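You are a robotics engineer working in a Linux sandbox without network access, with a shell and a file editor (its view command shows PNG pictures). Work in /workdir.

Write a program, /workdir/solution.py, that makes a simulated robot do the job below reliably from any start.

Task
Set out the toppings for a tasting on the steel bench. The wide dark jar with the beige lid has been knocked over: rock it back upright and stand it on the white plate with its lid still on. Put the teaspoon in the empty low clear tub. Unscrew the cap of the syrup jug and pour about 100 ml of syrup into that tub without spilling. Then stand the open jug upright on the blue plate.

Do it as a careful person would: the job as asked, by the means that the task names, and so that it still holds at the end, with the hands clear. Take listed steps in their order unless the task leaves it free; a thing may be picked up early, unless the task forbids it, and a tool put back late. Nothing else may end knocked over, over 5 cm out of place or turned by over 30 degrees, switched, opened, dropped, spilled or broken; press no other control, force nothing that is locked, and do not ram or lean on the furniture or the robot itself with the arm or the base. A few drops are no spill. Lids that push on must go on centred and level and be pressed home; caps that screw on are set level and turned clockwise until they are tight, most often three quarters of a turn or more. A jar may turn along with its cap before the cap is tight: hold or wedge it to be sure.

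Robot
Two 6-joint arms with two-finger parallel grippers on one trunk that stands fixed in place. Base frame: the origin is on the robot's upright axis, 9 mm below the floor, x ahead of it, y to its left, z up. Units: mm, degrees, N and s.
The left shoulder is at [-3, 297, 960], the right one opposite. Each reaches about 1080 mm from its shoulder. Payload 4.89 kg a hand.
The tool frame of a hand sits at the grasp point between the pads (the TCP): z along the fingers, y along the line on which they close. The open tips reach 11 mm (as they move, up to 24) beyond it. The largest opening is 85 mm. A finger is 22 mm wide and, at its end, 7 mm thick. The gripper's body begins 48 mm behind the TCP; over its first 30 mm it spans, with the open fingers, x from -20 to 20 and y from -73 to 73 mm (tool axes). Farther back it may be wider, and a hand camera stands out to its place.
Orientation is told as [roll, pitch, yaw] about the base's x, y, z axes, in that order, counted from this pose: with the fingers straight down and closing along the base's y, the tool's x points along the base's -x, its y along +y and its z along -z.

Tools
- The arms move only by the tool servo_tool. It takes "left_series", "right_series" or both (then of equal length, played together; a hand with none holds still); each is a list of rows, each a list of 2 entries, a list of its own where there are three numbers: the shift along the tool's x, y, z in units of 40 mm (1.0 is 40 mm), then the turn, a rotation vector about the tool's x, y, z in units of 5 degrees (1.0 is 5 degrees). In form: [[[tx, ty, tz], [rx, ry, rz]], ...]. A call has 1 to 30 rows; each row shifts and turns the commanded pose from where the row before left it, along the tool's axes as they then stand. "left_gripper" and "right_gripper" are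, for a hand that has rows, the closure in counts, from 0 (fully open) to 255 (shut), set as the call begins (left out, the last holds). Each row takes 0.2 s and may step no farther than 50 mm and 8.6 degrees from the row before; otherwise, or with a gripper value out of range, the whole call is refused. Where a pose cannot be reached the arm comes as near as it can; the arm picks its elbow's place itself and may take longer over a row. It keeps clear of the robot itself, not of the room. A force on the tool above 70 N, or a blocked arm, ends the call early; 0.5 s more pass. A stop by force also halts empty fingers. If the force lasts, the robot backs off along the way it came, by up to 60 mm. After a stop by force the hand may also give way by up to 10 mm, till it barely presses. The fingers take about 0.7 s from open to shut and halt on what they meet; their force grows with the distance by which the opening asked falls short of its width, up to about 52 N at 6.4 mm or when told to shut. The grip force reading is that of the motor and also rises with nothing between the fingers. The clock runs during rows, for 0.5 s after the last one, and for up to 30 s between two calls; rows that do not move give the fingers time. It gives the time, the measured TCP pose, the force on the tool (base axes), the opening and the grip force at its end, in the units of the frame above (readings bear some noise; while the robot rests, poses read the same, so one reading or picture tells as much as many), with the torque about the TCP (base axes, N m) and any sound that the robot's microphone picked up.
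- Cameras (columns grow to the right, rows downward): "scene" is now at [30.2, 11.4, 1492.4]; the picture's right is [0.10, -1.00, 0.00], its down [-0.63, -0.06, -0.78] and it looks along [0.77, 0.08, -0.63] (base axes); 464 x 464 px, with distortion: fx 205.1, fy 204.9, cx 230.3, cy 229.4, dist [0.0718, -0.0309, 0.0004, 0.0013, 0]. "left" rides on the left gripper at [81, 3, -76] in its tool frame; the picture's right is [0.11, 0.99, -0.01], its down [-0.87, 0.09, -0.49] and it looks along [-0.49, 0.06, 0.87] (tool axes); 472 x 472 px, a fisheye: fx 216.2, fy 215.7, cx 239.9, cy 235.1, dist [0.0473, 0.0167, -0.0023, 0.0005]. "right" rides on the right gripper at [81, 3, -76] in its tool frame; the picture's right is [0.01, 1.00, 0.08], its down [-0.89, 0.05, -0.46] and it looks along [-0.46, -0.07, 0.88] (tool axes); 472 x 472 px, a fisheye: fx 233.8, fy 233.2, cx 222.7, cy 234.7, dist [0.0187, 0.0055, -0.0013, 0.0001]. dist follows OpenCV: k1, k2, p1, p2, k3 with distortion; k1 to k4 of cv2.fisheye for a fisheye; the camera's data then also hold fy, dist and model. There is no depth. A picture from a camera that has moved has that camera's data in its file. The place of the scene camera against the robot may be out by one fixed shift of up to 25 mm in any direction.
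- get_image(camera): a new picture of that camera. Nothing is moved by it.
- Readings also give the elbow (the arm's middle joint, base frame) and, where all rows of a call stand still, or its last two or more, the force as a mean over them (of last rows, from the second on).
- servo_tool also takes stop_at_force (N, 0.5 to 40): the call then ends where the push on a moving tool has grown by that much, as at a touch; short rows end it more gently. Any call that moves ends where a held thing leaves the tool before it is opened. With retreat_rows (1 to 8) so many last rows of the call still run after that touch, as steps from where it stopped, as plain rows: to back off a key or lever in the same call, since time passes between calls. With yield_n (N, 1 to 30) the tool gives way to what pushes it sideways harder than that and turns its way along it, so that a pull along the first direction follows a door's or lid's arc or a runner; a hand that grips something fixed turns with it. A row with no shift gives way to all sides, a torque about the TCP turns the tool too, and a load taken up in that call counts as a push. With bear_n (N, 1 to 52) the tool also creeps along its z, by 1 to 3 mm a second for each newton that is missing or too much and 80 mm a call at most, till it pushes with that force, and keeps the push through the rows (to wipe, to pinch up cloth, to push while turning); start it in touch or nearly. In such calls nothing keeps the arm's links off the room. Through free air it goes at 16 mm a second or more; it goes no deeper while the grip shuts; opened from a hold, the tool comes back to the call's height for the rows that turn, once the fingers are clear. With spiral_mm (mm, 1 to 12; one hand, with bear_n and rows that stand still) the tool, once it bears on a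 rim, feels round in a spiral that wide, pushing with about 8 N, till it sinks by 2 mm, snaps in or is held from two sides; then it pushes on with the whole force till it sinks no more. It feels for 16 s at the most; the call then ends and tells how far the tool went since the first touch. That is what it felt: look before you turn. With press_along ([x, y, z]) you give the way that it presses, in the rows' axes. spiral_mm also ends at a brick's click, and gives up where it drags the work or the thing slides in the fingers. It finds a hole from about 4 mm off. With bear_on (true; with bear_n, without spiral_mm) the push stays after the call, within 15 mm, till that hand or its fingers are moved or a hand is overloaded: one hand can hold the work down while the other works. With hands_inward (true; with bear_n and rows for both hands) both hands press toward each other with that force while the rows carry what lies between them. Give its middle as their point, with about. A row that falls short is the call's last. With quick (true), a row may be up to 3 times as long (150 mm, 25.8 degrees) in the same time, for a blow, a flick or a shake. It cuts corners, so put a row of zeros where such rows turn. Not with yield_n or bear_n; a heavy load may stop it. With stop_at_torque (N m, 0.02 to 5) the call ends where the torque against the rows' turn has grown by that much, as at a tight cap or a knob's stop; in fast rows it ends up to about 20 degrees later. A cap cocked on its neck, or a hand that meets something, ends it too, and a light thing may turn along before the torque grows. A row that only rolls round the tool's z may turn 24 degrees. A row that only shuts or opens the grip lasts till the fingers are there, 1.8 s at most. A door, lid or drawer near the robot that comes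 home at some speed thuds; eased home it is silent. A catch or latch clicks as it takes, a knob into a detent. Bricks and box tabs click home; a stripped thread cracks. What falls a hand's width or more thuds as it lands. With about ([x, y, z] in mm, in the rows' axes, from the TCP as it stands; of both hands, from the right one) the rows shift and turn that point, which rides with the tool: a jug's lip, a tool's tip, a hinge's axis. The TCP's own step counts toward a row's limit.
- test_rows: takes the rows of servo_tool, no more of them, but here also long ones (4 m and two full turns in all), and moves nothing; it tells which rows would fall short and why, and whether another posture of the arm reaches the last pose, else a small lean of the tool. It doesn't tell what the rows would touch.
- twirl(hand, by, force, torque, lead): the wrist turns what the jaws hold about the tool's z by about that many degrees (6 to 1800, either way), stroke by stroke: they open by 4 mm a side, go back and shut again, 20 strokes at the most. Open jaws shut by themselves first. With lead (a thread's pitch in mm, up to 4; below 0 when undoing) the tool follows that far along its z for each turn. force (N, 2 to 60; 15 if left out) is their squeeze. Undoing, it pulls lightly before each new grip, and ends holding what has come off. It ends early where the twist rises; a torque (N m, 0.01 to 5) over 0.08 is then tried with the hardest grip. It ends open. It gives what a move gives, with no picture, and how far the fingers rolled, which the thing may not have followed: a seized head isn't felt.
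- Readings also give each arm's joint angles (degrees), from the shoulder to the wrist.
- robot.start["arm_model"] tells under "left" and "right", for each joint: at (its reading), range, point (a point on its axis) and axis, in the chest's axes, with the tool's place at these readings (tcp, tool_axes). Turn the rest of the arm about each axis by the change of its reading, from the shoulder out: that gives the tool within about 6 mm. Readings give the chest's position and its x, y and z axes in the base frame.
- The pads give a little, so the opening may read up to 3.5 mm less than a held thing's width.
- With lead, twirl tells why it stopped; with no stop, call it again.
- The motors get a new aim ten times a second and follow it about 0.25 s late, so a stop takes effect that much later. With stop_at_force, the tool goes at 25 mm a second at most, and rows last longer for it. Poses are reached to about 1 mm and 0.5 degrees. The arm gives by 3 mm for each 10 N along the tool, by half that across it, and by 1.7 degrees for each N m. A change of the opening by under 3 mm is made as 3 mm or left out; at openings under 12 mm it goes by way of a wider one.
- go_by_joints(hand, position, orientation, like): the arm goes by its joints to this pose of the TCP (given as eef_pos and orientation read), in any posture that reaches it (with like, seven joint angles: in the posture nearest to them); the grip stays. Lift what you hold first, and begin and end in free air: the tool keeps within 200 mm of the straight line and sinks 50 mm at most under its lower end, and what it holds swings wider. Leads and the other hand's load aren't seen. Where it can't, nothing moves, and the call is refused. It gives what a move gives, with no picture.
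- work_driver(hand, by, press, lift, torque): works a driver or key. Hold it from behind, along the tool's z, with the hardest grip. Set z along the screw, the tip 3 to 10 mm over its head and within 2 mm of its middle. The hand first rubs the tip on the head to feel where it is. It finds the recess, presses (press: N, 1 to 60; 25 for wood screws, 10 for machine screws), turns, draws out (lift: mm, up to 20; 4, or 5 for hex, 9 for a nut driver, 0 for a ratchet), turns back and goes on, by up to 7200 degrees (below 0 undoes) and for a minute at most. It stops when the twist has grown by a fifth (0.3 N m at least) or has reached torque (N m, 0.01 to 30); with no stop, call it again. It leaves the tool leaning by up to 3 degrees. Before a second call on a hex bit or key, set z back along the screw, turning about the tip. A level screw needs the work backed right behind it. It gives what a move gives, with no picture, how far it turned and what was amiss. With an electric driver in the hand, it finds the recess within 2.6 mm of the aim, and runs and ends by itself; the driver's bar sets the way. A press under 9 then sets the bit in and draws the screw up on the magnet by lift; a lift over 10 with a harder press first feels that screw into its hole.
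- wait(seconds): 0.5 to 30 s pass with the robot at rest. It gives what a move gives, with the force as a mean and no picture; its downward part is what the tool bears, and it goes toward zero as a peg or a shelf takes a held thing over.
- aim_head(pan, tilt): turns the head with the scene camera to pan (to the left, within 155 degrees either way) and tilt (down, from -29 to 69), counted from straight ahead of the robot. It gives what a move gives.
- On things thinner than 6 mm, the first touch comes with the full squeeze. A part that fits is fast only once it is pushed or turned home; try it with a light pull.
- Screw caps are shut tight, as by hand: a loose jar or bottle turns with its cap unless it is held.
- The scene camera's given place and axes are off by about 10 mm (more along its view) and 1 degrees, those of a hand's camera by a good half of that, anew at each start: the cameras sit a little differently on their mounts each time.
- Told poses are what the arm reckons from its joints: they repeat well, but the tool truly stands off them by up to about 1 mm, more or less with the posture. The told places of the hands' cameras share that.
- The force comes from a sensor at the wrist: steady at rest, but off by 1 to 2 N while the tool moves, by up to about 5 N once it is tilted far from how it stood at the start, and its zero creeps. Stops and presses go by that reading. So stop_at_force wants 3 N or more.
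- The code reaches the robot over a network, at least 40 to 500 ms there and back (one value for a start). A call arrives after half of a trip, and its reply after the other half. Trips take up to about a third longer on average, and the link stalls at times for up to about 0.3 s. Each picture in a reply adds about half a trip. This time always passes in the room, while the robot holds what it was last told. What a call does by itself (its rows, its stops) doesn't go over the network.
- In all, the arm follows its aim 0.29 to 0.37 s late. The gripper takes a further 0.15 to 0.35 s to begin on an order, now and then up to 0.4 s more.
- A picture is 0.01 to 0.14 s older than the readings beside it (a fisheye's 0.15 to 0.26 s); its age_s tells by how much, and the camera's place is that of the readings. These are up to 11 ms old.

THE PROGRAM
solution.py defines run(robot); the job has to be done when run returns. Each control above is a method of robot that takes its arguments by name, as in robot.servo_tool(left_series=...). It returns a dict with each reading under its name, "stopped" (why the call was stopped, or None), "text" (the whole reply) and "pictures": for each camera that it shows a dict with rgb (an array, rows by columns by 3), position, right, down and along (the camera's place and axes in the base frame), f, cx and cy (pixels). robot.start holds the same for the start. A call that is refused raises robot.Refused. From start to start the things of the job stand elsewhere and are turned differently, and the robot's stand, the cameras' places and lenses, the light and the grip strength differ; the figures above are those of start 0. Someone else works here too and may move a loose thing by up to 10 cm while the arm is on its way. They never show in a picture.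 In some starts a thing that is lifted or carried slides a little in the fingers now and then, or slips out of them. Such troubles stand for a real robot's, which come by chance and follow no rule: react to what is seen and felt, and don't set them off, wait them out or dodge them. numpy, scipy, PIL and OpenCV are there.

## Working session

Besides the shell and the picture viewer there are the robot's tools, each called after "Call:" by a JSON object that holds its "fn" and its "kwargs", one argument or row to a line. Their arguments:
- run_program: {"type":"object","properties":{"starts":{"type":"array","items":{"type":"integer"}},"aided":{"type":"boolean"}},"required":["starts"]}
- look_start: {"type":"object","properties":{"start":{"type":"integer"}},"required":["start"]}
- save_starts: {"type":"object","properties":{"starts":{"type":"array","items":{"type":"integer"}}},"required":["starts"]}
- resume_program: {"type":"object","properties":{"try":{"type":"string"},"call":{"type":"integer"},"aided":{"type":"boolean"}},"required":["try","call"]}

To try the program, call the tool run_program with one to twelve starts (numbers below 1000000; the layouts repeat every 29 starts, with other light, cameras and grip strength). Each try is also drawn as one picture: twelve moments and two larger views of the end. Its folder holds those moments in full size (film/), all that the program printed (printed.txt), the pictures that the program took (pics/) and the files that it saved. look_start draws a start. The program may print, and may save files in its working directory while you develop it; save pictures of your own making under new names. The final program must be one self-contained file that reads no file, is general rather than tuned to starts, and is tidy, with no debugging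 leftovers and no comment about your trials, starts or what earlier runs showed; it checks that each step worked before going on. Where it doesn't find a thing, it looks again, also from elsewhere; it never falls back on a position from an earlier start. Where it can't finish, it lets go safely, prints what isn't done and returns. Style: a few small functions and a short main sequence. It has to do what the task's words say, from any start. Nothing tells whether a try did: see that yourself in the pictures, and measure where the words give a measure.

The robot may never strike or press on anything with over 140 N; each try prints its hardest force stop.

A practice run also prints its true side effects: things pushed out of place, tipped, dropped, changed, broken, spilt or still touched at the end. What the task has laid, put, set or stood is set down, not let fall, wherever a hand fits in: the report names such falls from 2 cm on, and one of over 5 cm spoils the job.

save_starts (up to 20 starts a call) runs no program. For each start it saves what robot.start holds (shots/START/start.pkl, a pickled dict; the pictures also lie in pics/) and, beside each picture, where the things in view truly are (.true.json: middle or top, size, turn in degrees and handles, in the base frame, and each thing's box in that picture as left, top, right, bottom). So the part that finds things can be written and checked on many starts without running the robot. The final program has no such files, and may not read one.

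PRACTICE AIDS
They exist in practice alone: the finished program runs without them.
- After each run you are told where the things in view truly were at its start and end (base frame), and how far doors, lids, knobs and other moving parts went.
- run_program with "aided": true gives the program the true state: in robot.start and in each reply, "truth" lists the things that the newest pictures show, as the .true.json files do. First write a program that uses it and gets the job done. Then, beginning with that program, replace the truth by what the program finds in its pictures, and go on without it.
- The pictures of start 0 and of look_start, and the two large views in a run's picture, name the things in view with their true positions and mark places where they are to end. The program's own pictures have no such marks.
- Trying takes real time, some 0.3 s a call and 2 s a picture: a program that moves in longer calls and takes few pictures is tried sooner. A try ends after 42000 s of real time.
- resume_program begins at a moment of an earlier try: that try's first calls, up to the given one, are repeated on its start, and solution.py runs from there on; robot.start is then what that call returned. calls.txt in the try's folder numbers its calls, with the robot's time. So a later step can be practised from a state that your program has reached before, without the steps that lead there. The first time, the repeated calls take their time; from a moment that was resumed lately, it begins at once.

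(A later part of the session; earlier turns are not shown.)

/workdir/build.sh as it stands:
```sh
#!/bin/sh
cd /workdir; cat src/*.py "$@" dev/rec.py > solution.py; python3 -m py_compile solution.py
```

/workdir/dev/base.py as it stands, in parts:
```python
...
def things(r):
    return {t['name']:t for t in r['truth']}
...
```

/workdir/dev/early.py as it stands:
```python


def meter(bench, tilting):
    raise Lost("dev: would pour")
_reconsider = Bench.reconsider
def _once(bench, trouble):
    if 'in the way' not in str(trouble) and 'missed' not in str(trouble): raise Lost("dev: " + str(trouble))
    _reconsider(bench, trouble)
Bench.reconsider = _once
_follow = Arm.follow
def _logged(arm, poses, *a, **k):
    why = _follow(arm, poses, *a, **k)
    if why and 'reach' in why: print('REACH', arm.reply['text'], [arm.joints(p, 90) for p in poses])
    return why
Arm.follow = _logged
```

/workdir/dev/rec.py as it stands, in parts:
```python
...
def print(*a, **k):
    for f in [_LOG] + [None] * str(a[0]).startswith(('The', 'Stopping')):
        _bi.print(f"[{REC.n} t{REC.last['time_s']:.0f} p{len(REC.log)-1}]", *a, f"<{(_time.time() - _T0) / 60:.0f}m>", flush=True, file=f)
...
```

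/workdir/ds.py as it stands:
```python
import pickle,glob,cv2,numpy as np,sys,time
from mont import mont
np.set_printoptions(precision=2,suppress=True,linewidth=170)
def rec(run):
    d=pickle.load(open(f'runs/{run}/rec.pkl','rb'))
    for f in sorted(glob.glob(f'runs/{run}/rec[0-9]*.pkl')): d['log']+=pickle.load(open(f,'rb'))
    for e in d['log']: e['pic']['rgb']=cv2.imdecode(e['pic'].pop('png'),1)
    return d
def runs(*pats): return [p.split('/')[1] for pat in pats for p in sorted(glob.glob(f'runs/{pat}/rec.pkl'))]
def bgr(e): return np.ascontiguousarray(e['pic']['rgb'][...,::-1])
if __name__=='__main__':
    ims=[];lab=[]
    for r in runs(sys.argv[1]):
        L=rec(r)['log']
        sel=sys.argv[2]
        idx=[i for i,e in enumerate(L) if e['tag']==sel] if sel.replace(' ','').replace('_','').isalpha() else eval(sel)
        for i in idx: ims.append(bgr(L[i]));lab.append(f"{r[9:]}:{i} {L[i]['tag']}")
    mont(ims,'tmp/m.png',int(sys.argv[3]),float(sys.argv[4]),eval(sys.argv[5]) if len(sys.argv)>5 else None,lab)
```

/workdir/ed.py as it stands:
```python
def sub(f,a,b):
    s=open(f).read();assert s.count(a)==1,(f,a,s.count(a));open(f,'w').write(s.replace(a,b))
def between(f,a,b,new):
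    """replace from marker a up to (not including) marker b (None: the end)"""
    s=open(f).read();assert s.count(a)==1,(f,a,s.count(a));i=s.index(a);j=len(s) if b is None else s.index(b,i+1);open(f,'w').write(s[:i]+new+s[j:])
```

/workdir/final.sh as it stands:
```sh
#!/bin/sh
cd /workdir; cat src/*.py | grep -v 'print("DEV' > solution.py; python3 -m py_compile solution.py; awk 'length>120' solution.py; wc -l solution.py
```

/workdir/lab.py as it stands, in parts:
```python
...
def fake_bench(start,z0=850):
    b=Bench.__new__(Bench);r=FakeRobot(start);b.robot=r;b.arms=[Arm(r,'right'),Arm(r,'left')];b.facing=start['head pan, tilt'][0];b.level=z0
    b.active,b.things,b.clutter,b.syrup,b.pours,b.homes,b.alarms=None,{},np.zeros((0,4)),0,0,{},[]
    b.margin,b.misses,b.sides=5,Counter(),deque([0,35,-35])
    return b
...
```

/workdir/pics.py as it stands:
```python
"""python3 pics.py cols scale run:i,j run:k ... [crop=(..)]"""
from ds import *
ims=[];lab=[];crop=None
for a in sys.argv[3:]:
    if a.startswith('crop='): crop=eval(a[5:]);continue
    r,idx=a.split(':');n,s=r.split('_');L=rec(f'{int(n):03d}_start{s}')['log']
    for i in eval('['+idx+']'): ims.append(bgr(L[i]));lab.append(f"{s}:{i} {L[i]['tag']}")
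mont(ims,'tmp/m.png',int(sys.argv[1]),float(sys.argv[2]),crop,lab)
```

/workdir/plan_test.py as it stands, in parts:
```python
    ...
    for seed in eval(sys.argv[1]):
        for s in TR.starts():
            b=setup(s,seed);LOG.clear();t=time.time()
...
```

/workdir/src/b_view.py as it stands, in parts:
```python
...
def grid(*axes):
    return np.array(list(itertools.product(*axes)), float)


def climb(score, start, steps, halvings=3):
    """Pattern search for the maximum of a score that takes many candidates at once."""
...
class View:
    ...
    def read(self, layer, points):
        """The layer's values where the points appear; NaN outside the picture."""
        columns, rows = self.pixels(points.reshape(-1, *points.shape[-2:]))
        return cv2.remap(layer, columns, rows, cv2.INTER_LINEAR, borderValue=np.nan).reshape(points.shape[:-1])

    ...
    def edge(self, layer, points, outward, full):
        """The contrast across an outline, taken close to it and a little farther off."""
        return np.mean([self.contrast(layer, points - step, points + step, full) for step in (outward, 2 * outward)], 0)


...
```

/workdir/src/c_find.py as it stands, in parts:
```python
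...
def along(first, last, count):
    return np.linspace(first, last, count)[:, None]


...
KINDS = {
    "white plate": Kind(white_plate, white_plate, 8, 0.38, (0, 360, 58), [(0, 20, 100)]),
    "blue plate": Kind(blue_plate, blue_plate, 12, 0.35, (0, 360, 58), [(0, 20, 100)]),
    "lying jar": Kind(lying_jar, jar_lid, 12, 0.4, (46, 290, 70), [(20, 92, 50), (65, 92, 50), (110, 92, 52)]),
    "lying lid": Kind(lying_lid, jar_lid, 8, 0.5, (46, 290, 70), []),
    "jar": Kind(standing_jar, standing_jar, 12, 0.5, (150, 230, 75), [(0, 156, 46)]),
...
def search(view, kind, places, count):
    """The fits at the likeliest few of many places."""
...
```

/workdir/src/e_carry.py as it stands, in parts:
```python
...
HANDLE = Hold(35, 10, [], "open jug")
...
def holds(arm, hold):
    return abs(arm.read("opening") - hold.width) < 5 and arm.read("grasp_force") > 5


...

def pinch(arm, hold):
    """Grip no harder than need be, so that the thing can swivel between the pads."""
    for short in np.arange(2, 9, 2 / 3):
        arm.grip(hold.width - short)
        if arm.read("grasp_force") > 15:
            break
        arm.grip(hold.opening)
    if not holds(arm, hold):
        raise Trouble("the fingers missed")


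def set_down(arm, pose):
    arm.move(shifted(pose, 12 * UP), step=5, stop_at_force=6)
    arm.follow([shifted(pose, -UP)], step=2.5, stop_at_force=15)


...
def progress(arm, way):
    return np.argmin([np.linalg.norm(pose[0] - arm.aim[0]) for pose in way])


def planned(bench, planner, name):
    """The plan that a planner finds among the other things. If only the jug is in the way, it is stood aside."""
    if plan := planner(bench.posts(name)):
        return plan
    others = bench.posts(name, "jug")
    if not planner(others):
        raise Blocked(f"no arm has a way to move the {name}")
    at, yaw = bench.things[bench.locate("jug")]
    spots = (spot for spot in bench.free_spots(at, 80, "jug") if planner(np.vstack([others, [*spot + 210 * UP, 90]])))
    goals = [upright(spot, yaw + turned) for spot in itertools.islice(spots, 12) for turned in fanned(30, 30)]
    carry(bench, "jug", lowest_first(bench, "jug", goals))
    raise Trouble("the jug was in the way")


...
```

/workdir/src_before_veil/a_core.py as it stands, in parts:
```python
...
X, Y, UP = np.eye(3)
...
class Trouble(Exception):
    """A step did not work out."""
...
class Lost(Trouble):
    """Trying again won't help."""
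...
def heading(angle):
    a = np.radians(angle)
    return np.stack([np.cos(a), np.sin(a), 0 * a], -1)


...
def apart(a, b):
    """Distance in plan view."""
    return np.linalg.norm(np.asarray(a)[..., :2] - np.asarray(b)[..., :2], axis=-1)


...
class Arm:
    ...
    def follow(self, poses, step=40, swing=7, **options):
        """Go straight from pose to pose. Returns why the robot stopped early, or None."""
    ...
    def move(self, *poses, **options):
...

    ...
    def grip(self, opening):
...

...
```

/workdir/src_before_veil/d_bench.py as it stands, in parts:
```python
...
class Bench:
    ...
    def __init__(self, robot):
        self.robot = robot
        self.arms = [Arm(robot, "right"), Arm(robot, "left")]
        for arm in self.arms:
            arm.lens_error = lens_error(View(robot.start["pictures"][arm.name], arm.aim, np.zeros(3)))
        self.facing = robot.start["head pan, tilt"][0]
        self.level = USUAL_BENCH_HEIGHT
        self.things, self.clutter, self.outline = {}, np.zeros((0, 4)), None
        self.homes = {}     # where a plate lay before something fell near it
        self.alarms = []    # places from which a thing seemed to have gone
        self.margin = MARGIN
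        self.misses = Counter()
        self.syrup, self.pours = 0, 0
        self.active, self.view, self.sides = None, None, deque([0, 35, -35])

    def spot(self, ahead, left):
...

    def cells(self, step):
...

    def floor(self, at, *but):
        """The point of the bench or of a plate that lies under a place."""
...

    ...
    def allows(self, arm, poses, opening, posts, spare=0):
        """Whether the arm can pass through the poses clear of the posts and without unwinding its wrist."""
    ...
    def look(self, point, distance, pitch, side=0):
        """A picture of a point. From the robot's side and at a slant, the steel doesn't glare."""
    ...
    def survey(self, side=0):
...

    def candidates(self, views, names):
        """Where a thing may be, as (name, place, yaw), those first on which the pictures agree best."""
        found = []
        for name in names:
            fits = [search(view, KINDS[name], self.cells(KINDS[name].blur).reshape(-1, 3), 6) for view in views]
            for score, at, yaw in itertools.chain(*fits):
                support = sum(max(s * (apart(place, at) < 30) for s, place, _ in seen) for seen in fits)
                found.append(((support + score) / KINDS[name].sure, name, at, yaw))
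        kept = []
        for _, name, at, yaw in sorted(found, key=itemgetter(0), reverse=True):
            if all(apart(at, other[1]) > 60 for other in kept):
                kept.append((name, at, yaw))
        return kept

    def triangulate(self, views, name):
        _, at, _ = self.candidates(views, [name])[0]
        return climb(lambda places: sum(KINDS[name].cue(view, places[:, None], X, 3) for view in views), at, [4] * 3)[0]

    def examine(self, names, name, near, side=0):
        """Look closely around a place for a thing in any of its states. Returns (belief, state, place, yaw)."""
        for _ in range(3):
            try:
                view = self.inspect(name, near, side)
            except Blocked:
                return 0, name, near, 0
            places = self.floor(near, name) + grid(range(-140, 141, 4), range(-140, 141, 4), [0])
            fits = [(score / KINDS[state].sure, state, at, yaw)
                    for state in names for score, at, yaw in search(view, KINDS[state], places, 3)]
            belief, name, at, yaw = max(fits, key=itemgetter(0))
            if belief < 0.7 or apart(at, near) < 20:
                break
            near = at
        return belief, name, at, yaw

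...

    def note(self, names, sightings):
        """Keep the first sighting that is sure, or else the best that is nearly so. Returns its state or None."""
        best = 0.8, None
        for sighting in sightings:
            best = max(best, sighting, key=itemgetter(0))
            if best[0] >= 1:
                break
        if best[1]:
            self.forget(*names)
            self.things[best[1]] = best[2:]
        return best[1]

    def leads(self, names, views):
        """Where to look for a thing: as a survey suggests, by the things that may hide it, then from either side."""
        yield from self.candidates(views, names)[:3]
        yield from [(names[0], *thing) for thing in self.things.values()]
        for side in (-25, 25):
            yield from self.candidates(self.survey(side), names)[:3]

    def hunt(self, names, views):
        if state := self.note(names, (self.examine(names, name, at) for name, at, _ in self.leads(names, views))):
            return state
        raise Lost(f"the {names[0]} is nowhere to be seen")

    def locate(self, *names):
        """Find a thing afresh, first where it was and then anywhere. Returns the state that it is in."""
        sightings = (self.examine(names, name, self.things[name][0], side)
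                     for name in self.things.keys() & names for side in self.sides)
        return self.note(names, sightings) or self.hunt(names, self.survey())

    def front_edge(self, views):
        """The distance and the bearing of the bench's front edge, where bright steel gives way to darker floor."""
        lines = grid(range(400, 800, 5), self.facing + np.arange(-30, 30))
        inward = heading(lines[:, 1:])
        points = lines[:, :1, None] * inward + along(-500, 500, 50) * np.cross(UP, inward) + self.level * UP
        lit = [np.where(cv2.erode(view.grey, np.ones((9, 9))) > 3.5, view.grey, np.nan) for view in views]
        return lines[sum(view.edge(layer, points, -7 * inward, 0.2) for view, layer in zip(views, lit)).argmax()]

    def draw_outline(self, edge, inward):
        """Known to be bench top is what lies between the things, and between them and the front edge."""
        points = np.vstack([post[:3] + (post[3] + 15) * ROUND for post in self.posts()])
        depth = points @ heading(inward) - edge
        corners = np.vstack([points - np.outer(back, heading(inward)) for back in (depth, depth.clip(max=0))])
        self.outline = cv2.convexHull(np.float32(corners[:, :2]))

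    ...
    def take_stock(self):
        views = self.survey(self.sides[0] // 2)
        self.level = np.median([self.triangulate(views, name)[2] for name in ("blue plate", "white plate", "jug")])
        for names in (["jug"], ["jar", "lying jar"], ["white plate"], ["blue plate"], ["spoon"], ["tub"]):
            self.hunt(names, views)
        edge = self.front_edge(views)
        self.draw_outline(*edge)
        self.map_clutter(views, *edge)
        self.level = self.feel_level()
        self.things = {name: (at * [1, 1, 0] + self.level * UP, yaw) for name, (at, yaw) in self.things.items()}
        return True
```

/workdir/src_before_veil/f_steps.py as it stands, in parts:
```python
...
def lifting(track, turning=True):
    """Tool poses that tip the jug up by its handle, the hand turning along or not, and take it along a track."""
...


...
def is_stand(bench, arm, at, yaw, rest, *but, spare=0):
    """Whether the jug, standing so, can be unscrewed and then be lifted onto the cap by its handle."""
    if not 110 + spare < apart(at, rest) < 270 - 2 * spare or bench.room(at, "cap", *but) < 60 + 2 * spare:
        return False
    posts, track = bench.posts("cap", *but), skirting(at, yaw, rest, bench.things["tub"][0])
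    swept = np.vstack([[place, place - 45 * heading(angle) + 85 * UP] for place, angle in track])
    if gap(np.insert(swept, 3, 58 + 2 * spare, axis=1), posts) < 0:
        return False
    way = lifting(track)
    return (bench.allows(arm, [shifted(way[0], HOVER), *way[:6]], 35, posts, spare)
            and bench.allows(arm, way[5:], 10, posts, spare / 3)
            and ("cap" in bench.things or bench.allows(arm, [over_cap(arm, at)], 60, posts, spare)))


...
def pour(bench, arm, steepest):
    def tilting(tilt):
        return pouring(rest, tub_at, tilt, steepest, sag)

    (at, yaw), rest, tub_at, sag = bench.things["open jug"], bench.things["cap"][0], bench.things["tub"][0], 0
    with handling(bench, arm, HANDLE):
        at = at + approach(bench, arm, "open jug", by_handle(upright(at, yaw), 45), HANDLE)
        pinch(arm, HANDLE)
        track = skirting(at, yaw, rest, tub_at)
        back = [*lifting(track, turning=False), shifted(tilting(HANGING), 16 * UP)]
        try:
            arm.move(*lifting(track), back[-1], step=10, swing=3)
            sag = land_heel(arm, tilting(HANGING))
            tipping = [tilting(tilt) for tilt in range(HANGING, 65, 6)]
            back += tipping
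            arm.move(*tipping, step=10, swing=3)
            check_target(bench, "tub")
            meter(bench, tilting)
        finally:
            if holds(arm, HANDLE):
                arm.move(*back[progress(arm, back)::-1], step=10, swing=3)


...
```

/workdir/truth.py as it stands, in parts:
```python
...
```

```bash
cd /workdir && cat > tmp/fix1.py <<'EOF'
import sys; sys.path.insert(0,'/workdir')
from ed import *
d,e,f='src/d_bench.py','src/e_carry.py','src/f_steps.py'
sub(d,'''    def note(self, names, sightings):
        """Keep the first sighting that is sure, or else the best that is nearly so. Returns its state or None."""
        best = 0.8, None
''','''    def note(self, names, sightings, least_belief):
        """Keep the first sighting that is sure, or else the best that is nearly so. Returns its state or None."""
        best = least_belief, None
''')
between(d,'    def leads(self','    def draw_outline','''    def leads(self, names, views):
        """Where to look for a thing, and from which side: as a survey suggests, by what may hide it, then aslant."""
        yield from [(name, at, 0) for name, at in self.candidates(views, names)[:3]]
        yield from [(names[0], at, 0) for at, _ in self.things.values()]
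        for side in (-1, 1):
            yield from [(name, at, 35 * side) for name, at in self.candidates(self.survey(25 * side), names)[:3]]

    def hunt(self, names, views):
        if state := self.note(names, (self.examine(names, *lead) for lead in self.leads(names, views)), 0.68):
            return state
        raise Lost(f"the {names[0]} is nowhere to be seen")

    def locate(self, *names):
        """Find a thing afresh, first where it was and then anywhere. Returns the state that it is in."""
        sightings = (self.examine(names, name, self.things[name][0], side)
                     for name in self.things.keys() & names for side in self.sides)
        return self.note(names, sightings, 0.8) or self.hunt(names, self.survey())

    def front_edge(self, views):
        """The distance and the bearing of the bench's front edge, where bright steel gives way to darker floor."""
        lines = grid(range(400, 800, 5), self.facing + np.arange(-30, 30))
        lines = lines[np.min([heading(lines[:, 1]) @ at for at, _ in self.things.values()], 0) > lines[:, 0] + 20]
        inward = heading(lines[:, 1:])
        points = lines[:, :1, None] * inward + along(-500, 500, 50) * np.cross(UP, inward) + self.level * UP
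        lit = [np.where(cv2.erode(view.grey, np.ones((9, 9))) > 3.5, view.grey, np.nan) for view in views]
        return lines[sum(view.edge(layer, points, -7 * inward, 0.2) for view, layer in zip(views, lit)).argmax()]

''')
between(d,'    def candidates(self','    def examine','''    def candidates(self, views, names):
        """Where a thing may be, as (name, place), those first on which the pictures agree best."""
        found = []
        for name in names:
            fits = [search(view, KINDS[name], self.cells(KINDS[name].blur).reshape(-1, 3), 6) for view in views]
            for score, at, _ in itertools.chain(*fits):
                support = sum(max(s * (apart(place, at) < 30) for s, place, _ in seen) for seen in fits)
                found.append(((support + score) / KINDS[name].sure, name, at))
        kept = []
        for _, name, at in sorted(found, key=itemgetter(0), reverse=True):
            if all(apart(at, other) > 60 for _, other in kept):
                kept.append((name, at))
        return kept

    def triangulate(self, views, name):
        _, at = self.candidates(views, [name])[0]
        return climb(lambda places: sum(KINDS[name].cue(view, places[:, None], X, 3) for view in views), at, [4] * 3)[0]

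''')
sub(d,'        edge = self.front_edge(views)\n','        edge = self.front_edge(views + [self.look(self.spot(700, left), 500, 58) for left in (-250, 200)])\n')
sub(d,'        self.syrup, self.pours = 0, 0\n','        self.syrup, self.pours, self.pinches = 0, 0, 0\n')
between(e,'def pinch(','def set_down','''def pinch(arm, hold, force):
    """Grip little harder than with that force, so that the thing can swivel between the pads."""
    for short in np.arange(2, 9, 2 / 3):
        arm.grip(hold.opening)
        arm.grip(hold.width - short)
        if arm.read("grasp_force") > force:
            break
    print("DEV pinch", arm.read("grasp_force"), arm.read("opening"))
    if not holds(arm, hold):
        raise Trouble("the fingers missed")


''')
sub(e,'''def planned(bench''','''def retrace(arm, hold, way, **options):
    """Take what is still held back along the way that it came, going on where the arm falls short."""
    reached = progress(arm, way)
    while reached >= 0 and holds(arm, hold) and arm.follow(way[reached::-1], **options):
        reached = min(reached, progress(arm, way)) - 1


def planned(bench''')
sub(f,'''            if holds(arm, HANDLE):
                arm.move(*back[progress(arm, back)::-1], step=10, swing=3)
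''','''            retrace(arm, HANDLE, back, step=10, swing=3)
''')
sub(f,'        pinch(arm, HANDLE)\n','        pinch(arm, HANDLE, min(24 + 8 * bench.pinches, 45))\n        bench.pinches += 1\n')
sub(f,'''    way = lifting(track)
''','''    way, back = lifting(track), lifting(track, turning=False)[::-1]
''')
sub(f,'bench.allows(arm, way[5:], 10, posts, spare / 3)','bench.allows(arm, way[5:] + back, 10, posts, spare / 3)')
EOF
python3 tmp/fix1.py && ./build.sh dev/early.py && (timeout 500 python3 plan_test.py "[0]" > tmp/pt0.txt 2>&1 &) ; cat dev/rec.py | head -70
```

```text
# ---- development only: record every picture with the truth
import pickle as _pickle, builtins as _bi, time as _time
_T0 = _time.time()
np.set_printoptions(precision=1, suppress=True, linewidth=170)
_run = run
_LOG = open('log.txt', 'w')
def print(*a, **k):
    for f in [_LOG] + [None] * str(a[0]).startswith(('The', 'Stopping')):
        _bi.print(f"[{REC.n} t{REC.last['time_s']:.0f} p{len(REC.log)-1}]", *a, f"<{(_time.time() - _T0) / 60:.0f}m>", flush=True, file=f)
class _Rec:
    def __init__(s, robot):
        s.__dict__.update(_r=robot, log=[], last=robot.start, tag='', n=0, states={}, calls=[])
    def __getattr__(s, name):
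        f = getattr(s._r, name)
        if name in ('start', 'Refused'): return f
        def g(**k):
            r = f(**k); s.n += 1
            assert s.n < 700, 'dev limit'
            if name == 'get_image':
                c = dict(r['pictures'][k['camera']]); c['png'] = cv2.imencode('.png', c.pop('rgb'))[1]
                s.log.append(dict(pic=c, cam=k['camera'], truth=r.get('truth'), tag=s.tag, call=s.n,
                                  reply={a: b for a, b in s.last.items() if a not in ('pictures', 'text', 'truth', 'arm_model')}))
                if s.tag == 'pour': print('   true', [(t['name'][-7:], t['tilt'], t['centre']) for t in r.get('truth') or [] if 'jug' in t['name']])
            else:
                s.last = r
                s.calls.append((s.n, {a: b for a, b in r.items() if a not in ('pictures', 'text', 'truth', 'arm_model')}))
                if r['stopped']: print('STOP', r['stopped'][:110])
                for key in r:
                    if 'reach' in key or 'sound' in key or 'hear' in key: print('NOTE', key, str(r[key])[:150])
            return r
        return g
def _tagged(owner, name, tag, after=None):
    f = owner[name] if isinstance(owner, dict) else getattr(owner, name)
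    def g(*a, **k):
        old, REC.tag = REC.tag, tag(*a)
        try: r = f(*a, **k)
        finally: REC.tag = old
        if after: after(r, *a)
        return r
    if isinstance(owner, dict): owner[name] = g
    else: setattr(owner, name, g)
def _true(name):
    key = {'lying jar': 'spread jar', 'jar': 'spread jar', 'jug': 'syrup jug', 'open jug': 'syrup jug', 'cap': 'jug cap', 'spoon': 'teaspoon'}.get(name, 'side plate' if 'plate' in name else 'portion tub')
    for t in REC.log[-1]['truth'] or []:
        if key in t['name']:
            c = np.array([*t['centre'][:2], t['foot_top_z'][0]]); yaw = t['yaw']
            if name == 'lying jar': yaw = yaw % 180 - 90
            yield c + heading(yaw) * {'lying jar': -70, 'jug': -4, 'open jug': -4, 'spoon': 47}.get(name, 0), yaw, t['tilt']
def _confirmed(r, bench, names, *a):
    belief, r, at, yaw = r
    t = min(_true(r), key=lambda t: apart(t[0], at), default=None)
    print('see' if belief >= 1 else 'WEAK', r, '%.2f' % belief, at, round(yaw), *(['err', at - t[0], round(wrap(yaw - t[1])) if r in ('jug', 'open jug', 'spoon', 'lying jar') else '', 'tilt', t[2]] if t else []))
_tagged(Bench, 'examine', lambda b, names, name, *a: name, _confirmed)
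_tagged(Bench, 'survey', lambda *a: 'survey')
_tagged(Bench, 'feel_level', lambda *a: '', lambda r, b: print('level', b.level, r, [float(t[0][2]) for t in _true('tub')]))
_tagged(globals(), 'approach', lambda b, arm, name, pose, *a: (print('approach', name, arm.name, 'pitch', round(np.degrees(np.arcsin(-pose[1][2, 2].clip(-1, 1))))), 'hover ' + name)[1])
_tagged(globals(), 'meter', lambda *a: 'pour')
_tagged(globals(), 'check_target', lambda b, name: 'target ' + name)
_tagged(globals(), 'pinch', lambda *a: '', lambda r, arm, *a: print('pinch', arm.read('opening'), arm.read('grasp_force')))
_tagged(globals(), 'seize', lambda *a: '', lambda r, arm, *a: print('grip', arm.read('opening'), arm.read('grasp_force')))
_tagged(globals(), 'persist', lambda step, b, *a: (print('=====', step.__name__), REC.states.update({REC.n: _pickle.dumps(({k: v for k, v in b.__dict__.items() if k not in ('robot', 'arms', 'active', 'view')}, b.active and b.active.name, [{k: v for k, v in a.__dict__.items() if k not in ('robot', 'reply')} for a in b.arms]))}), step.__name__)[2])
def run(robot):
    global REC
    REC = _Rec(robot)
    if '_RESUME' in globals():
        n, first, blob = _RESUME; REC.n = n
        state, active, arms = _pickle.loads(blob); todo = [False]
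        def init(b, r):
```

```bash
cd /workdir && python3 - <<'EOF'
from ed import *
sub('src/e_carry.py','    print("DEV pinch", arm.read("grasp_force"), arm.read("opening"))\n','')
EOF
./build.sh dev/early.py
```

```text
(no output)
```

Call:
{"fn": "run_program", "kwargs": {
  "starts": [614,615,617,618],
  "aided": true
}}

```text
start 614: the program ran to its end; ended at 688 s after 322 calls; force stops 0; side effects: none; picture: runs/069_start614/film.png
truly, at the start (base frame, mm): hazelnut spread jar middle [773.0, 69.0, 894.0], turned 94.0 degrees; side plate middle [897.0, 219.0, 859.0], turned 94.0 degrees; maple syrup jug middle [850.0, -75.0, 951.0], turned 51.0 degrees; portion tub middle [758.0, -331.0, 879.0], turned -173.0 degrees; side plate middle [943.0, -309.0, 859.0], turned -102.0 degrees; teaspoon middle [725.0, -518.0, 856.0], turned -4.0 degrees
truly, at the end (base frame, mm): hazelnut spread jar middle [897.0, 219.0, 932.0], turned 82.0 degrees; side plate middle [897.0, 219.0, 859.0], turned 94.0 degrees; maple syrup jug middle [738.0, 1.0, 951.0], turned 124.0 degrees; portion tub middle [758.0, -331.0, 879.0], turned -173.0 degrees; side plate middle [943.0, -309.0, 859.0], turned -102.0 degrees; teaspoon middle [739.0, -337.0, 894.0], turned 16.0 degrees
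truly, parts that move: sample drawer slides from 0 (shut) to 360 (open) mm: 0 at the start, 0 to 0 on the way, 0 at the end; shop scale tare button slides from 0 (shut) to 2 (open) mm: -0 at the start, -0 to -0 on the way, -0 at the end; sealer time dial turns from 0 (shut) to 180 (open) degrees: 0 at the start, 0 to 0 on the way, 0 at the end; sealer arm turns from 0 (shut) to 20 (open) degrees: -0 at the start, -0 to -0 on the way, -0 at the end; ticket drawer slides from 0 (shut) to 360 (open) mm: 0 at the start, 0 to 0 on the way, 0 at the end; label printer lid turns from 0 (shut) to 100 (open) degrees: -0 at the start, -0 to -0 on the way, -0 at the end; print key slides from 0 (shut) to 2 (open) mm: -0 at the start, -0 to -0 on the way, -0 at the end; sweets key slides from 0 (shut) to 2 (open) mm: -0 at the start, -0 to -0 on the way, -0 at the end
[321 t682 p64] Stopping, as dev: would pour. Not done: pouring the syrup; standing the jug on the blue plate. <21m>

start 615: the program ran to its end; ended at 170 s after 73 calls; force stops 0; side effects: none; picture: runs/069_start615/film.png
truly, at the start (base frame, mm): hazelnut spread jar middle [912.0, 80.0, 893.0], turned 84.0 degrees; side plate middle [763.0, 282.0, 858.0], turned -164.0 degrees; maple syrup jug middle [769.0, 75.0, 950.0], turned -97.0 degrees; portion tub middle [723.0, -410.0, 878.0], turned 132.0 degrees; side plate middle [1033.0, -197.0, 858.0], turned -59.0 degrees; teaspoon middle [868.0, -574.0, 855.0], turned -151.0 degrees; jug cap middle [770.0, 79.0, 1046.0], turned -97.0 degrees
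truly, at the end (base frame, mm): hazelnut spread jar middle [912.0, 80.0, 893.0], turned 84.0 degrees; side plate middle [763.0, 282.0, 858.0], turned -164.0 degrees; maple syrup jug middle [766.0, 18.0, 950.0], turned -97.0 degrees; portion tub middle [723.0, -410.0, 878.0], turned 132.0 degrees; side plate middle [1033.0, -197.0, 858.0], turned -59.0 degrees; teaspoon middle [868.0, -574.0, 855.0], turned -151.0 degrees
truly, parts that move: sample drawer slides from 0 (shut) to 360 (open) mm: 0 at the start, 0 to 0 on the way, 0 at the end; shop scale tare button slides from 0 (shut) to 2 (open) mm: -0 at the start, -0 to -0 on the way, -0 at the end; sealer arm turns from 0 (shut) to 20 (open) degrees: -0 at the start, -0 to -0 on the way, -0 at the end; sealer time dial turns from 0 (shut) to 180 (open) degrees: 0 at the start, 0 to 0 on the way, 0 at the end
[72 t165 p16] Stopping, as dev: the left arm stopped in row 8 (left hand): the held thing left the tool; the commanded pose is now the measured one. Not done: standing the jar on the white plate; putting the spoon in the tub; unscrewing the cap; pouring the syrup; standing the jug on the blue plate. <5m>

start 617: the program ran to its end; ended at 604 s after 257 calls; force stops 0; side effects: none; picture: runs/069_start617/film.png
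truly, at the start (base frame, mm): hazelnut spread jar middle [808.0, 7.0, 896.0], turned 96.0 degrees; side plate middle [632.0, 320.0, 860.0], turned 177.0 degrees; maple syrup jug middle [638.0, -55.0, 953.0], turned 134.0 degrees; portion tub middle [847.0, -393.0, 881.0], turned -80.0 degrees; side plate middle [904.0, -150.0, 860.0], turned 98.0 degrees; teaspoon middle [965.0, -382.0, 858.0], turned -55.0 degrees; jug cap middle [641.0, -57.0, 1049.0], turned -158.0 degrees
truly, at the end (base frame, mm): hazelnut spread jar middle [631.0, 323.0, 934.0], turned 101.0 degrees; side plate middle [632.0, 320.0, 860.0], turned 177.0 degrees; maple syrup jug middle [665.0, -127.0, 953.0], turned 137.0 degrees; portion tub middle [846.0, -394.0, 881.0], turned -80.0 degrees; side plate middle [904.0, -150.0, 860.0], turned 98.0 degrees; teaspoon middle [865.0, -384.0, 896.0], turned -146.0 degrees; jar lid middle [631.0, 323.0, 1004.0], turned 103.0 degrees
truly, parts that move: sample drawer slides from 0 (shut) to 360 (open) mm: 0 at the start, 0 to 0 on the way, 0 at the end; sealer time dial turns from 0 (shut) to 180 (open) degrees: 0 at the start, 0 to 0 on the way, 0 at the end; sealer arm turns from 0 (shut) to 20 (open) degrees: -0 at the start, -0 to -0 on the way, -0 at the end; ticket drawer slides from 0 (shut) to 360 (open) mm: 0 at the start, 0 to 0 on the way, 0 at the end; shop scale tare button slides from 0 (shut) to 2 (open) mm: -0 at the start, -0 to -0 on the way, -0 at the end
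[256 t598 p46] Stopping, as dev: would pour. Not done: pouring the syrup; standing the jug on the blue plate. <21m>

start 618: the program ran to its end; ended at 492 s after 245 calls; force stops 0; side effects: none; picture: runs/069_start618/film.png
truly, at the start (base frame, mm): hazelnut spread jar middle [883.0, 97.0, 887.0], turned 76.0 degrees; side plate middle [796.0, 406.0, 851.0], turned -158.0 degrees; maple syrup jug middle [663.0, -80.0, 944.0], turned -59.0 degrees; portion tub middle [655.0, -257.0, 871.0], turned 39.0 degrees; side plate middle [965.0, -184.0, 851.0], turned -120.0 degrees; teaspoon middle [752.0, -466.0, 848.0], turned 164.0 degrees; jug cap middle [661.0, -77.0, 1040.0], turned 26.0 degrees
truly, at the end (base frame, mm): hazelnut spread jar middle [794.0, 405.0, 925.0], turned 138.0 degrees; side plate middle [796.0, 406.0, 851.0], turned -158.0 degrees; maple syrup jug middle [682.0, 81.0, 944.0], turned 129.0 degrees; portion tub middle [655.0, -257.0, 871.0], turned 39.0 degrees; side plate middle [965.0, -184.0, 851.0], turned -120.0 degrees; teaspoon middle [675.0, -262.0, 887.0], turned 165.0 degrees
truly, parts that move: sample drawer slides from 0 (shut) to 360 (open) mm: 0 at the start, 0 to 0 on the way, 0 at the end; shop scale tare button slides from 0 (shut) to 2 (open) mm: -0 at the start, -0 to -0 on the way, -0 at the end; ticket drawer slides from 0 (shut) to 360 (open) mm: 0 at the start, 0 to 0 on the way, 0 at the end; sealer time dial turns from 0 (shut) to 180 (open) degrees: 0 at the start, 0 to 0 on the way, 0 at the end; sealer arm turns from 0 (shut) to 20 (open) degrees: -0 at the start, -0 to -0 on the way, -0 at the end
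[244 t486 p44] Stopping, as dev: would pour. Not done: pouring the syrup; standing the jug on the blue plate. <16m>
```

```bash
cd /workdir; cat tmp/pt0.txt | cut -c1-260; for s in 614 615 617 618; do echo == $s; grep -E "pinch|landed|STOP|Looking|spoon [0-9]|true|REACH" runs/069_start$s/log.txt | cut -c1-190; done
```

```text
Traceback (most recent call last):
  File "/workdir/plan_test.py", line 49, in <module>
    b=setup(s,seed);LOG.clear();t=time.time()
  File "/workdir/plan_test.py", line 10, in setup
    b.draw_outline(*EDGE[s])
                    ~~~~^^^
KeyError: 65
== 614
[32 t66 p9] WEAK spoon 0.69 [ 773.4 -521.8  843. ] -1 err [ 1.5 -0.5 -6. ] 3 tilt 0 <2m>
[37 t82 p10] WEAK spoon 0.55 [1109.7  336.9  843. ] 308 err [337.8 858.2  -6. ] -48 tilt 0 <2m>
[40 t88 p11] WEAK spoon 0.61 [1142.5   39.1  843. ] 80 err [370.6 560.3  -6. ] 84 tilt 0 <3m>
[43 t94 p12] WEAK spoon 0.25 [989.3  28.1 843. ] 220 err [217.4 549.4  -6. ] -136 tilt 0 <3m>
[52 t111 p15] WEAK spoon 0.87 [611.6  33.6 843. ] 258 err [-160.3  554.9   -6. ] -98 tilt 0 <3m>
[55 t117 p16] WEAK spoon 0.33 [904.7 107.5 849. ] 207 err [132.8 628.8   0. ] -149 tilt 0 <3m>
[59 t130 p17] WEAK spoon 0.17 [ 875.2 -212.   849. ] 357 err [103.3 309.2   0. ] 1 tilt 0 <4m>
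[79 t169 p23] see spoon 1.38 [ 772.4 -523.   843. ] 357 err [ 0.5 -1.7 -6. ] 1 tilt 0 <5m>
[91 t195 p26] STOP stopped in row 21 (right hand): the force on the tool changed by as much as was asked; the commanded pose now  <5m>
[150 t309 p38] WEAK spoon 0.81 [ 771.9 -521.5  848.4] 360 err [ 0.  -0.3 -0.6] 4 tilt 0 <9m>
[153 t315 p39] see spoon 1.23 [ 772.4 -522.2  848.4] 357 err [ 0.5 -1.  -0.6] 1 tilt 0 <9m>
[156 t322 p40] DEV hover spoon 0.65 [-3.4  1.5  0. ] <9m>
[163 t336 p40] Looking again, as the fingers missed. <9m>
[175 t355 p44] see spoon 1.31 [ 767.6 -573.5  848.4] 2 err [-0.3 -1.1  0.4] 0 tilt 5 <10m>
[179 t367 p45] DEV hover spoon 0.75 [1.2 2.  0. ] <10m>
[311 t647 p63] pinch 10.1 24.7 <20m>
[313 t657 p63] STOP stopped in row 18 (right hand): the force on the tool changed by as much as was asked; the commanded pose now  <20m>
[313 t657 p63] DEV landed True -1.1 [ -0.4   0.5 -12.3] <20m>
== 615
[35 t83 p9] see spoon 1.37 [ 825.9 -597.7  845.5] 209 err [-1.  -0.9 -2.5] 0 tilt 0 <2m>
[47 t109 p12] STOP stopped in row 23 (right hand): the force on the tool changed by as much as was asked; the commanded pose now  <3m>
[69 t160 p16] STOP stopped in row 8 (left hand): the held thing left the tool; the commanded pose is now the measured one <5m>
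[72 t165 p16] Looking again, as the left arm stopped in row 8 (left hand): the held thing left the tool; the commanded pose is now the measured one. <5m>
== 617
[39 t96 p10] see spoon 1.56 [ 994.3 -417.7  846.5] 304 err [ 2.4  2.8 -3.5] -1 tilt 0 <3m>
[53 t136 p13] STOP stopped in row 22 (right hand): the force on the tool changed by as much as was asked; the commanded pose now  <4m>
[80 t198 p17] Looking again, as the jug was in the way. <6m>
[138 t324 p29] see spoon 1.41 [ 989.6 -420.8  850.8] 304 err [-2.4 -0.3  0.8] -1 tilt 0 <11m>
[141 t332 p30] DEV hover spoon 0.83 [ 1.9 -1.1  0. ] <11m>
[246 t562 p45] pinch 10.4 24.6 <20m>
[248 t573 p45] STOP stopped in row 20 (right hand): the force on the tool changed by as much as was asked; the commanded pose now  <20m>
[248 t573 p45] DEV landed True -3.1 [ 0.7  0.7 -9.8] <20m>
== 618
[34 t68 p9] see spoon 1.36 [ 707.2 -453.3  839. ] 164 err [ 0.3 -0.3 -2. ] 0 tilt 0 <2m>
[48 t98 p12] STOP stopped in row 22 (right hand): the force on the tool changed by as much as was asked; the commanded pose now  <3m>
[107 t201 p24] see spoon 1.39 [ 706.3 -452.9  841.8] 164 err [-0.5  0.1  0.8] 0 tilt 0 <6m>
[110 t208 p25] DEV hover spoon 0.58 [-0.1 -0.3  0. ] <6m>
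[234 t449 p43] pinch 9.9 30.8 <14m>
[236 t460 p43] STOP stopped in row 16 (right hand): the force on the tool changed by as much as was asked; the commanded pose now  <15m>
[236 t460 p43] DEV landed True -0.9 [  0.9   0.2 -12.6] <15m>
```

```bash
cd /workdir && sed -i 's/for s in TR.starts():/for s in [s for s in TR.starts() if s in EDGE]:/' plan_test.py && sed -i 's/b.margin,b.misses,b.sides=5/b.pinches=0;b.margin,b.misses,b.sides=5/' lab.py && (timeout 560 python3 plan_test.py "[0]" > tmp/pt0.txt 2>&1 &) ; (timeout 560 python3 plan_test.py "[2]" > tmp/pt2.txt 2>&1 &); python3 pics.py 3 1 69_614:9,15,23
```

```text
(no output)
```

View /workdir/tmp/m.png

```bash
cd /workdir && python3 pics.py 3 1 69_614:9,15,23; ls -la tmp/m.png
```

```text
-rw-r--r-- 1 agent agent 967489 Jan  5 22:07 tmp/m.png
```

View /workdir/tmp/m.png

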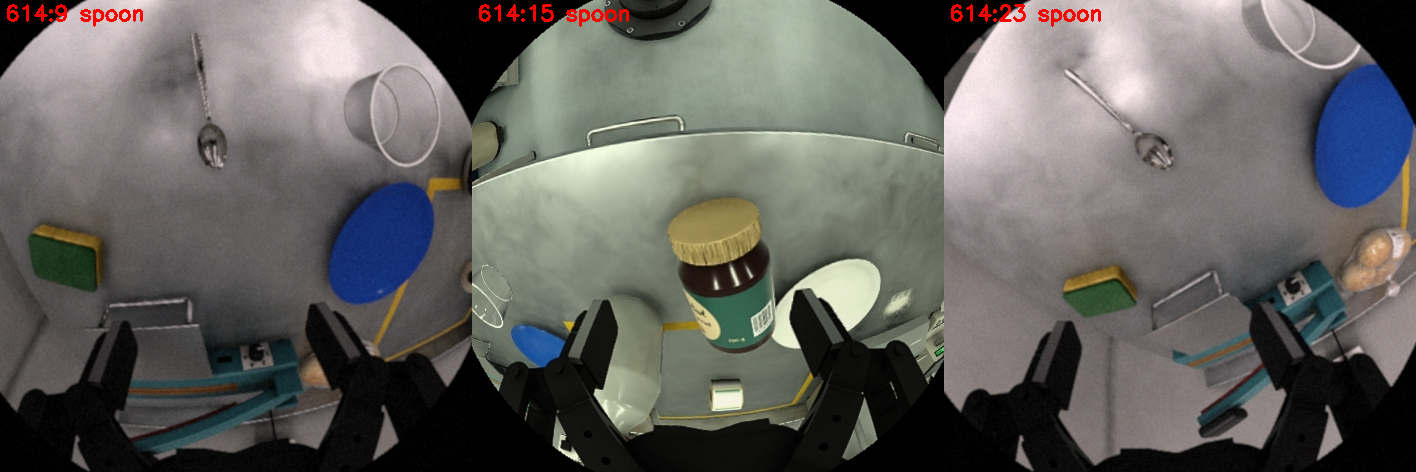

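```bash
cd /workdir && python3 - <<'EOF'
from ed import *
d='src/d_bench.py'
between(d,'    def hunt(self','    def locate','''    def follow_up(self, names, leads):
        """The sighting at each lead and, if that is promising, a second one from another side."""
        for name, near, side in leads:
            belief, name, at, yaw = self.examine(names, name, near, side)
            yield belief, name, at, yaw
            if belief > 0.65:
                yield self.examine(names, name, at, -side or 35)

    def hunt(self, names, views):
        if state := self.note(names, self.follow_up(names, self.leads(names, views)), 0.7):
            return state
        raise Lost(f"the {names[0]} is nowhere to be seen")

''')
EOF
sleep 200; cut -c1-300 tmp/pt0.txt tmp/pt2.txt
```

```text
0 25 16s jug>(l p65 h14 d111) [jug was in the way] jar>whi(l p70 h34 d222) spoon>tub(r p90 h75 d228) jug>(l p90 h14 d63) [o set the cap down] unscrew pour(l az-99 p75 d123 side6) open jug>blu(r p45 h34 d269) 
0 of 32
2 4 13s rock(l p50 d143) jar>whi(l p90 h34 d228) spoon>tub(r p80 h75 d224) jug>(l p90 h14 d140) [o set the cap down] [o set the cap down] unscrew open jug>(l p90 h14 d0) pour(r az-78 p100 d119 side-9) open jug>blu(l p65 h34 d229) 
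2 25 6s jar>whi(l p50 h164 d232) spoon>tub(r p90 h75 d222) jug>(r p45 h34 d569) [o set the cap down] [o set the cap down] unscrew open jug>(r p65 h34 d424) cap>(r p90 h14 d414) pour(r az-76 p100 d144 side-86) open jug>blu(r p65 h34 d181) 
0 of 32
```

```bash
cd /workdir && ./final.sh && cp solution.py tmp/final_070.py && python3 -m pyflakes solution.py 2>&1 | head; grep -n "DEV\|truth" solution.py
```

```text
1395 solution.py
python3.13: No module named pyflakes
```

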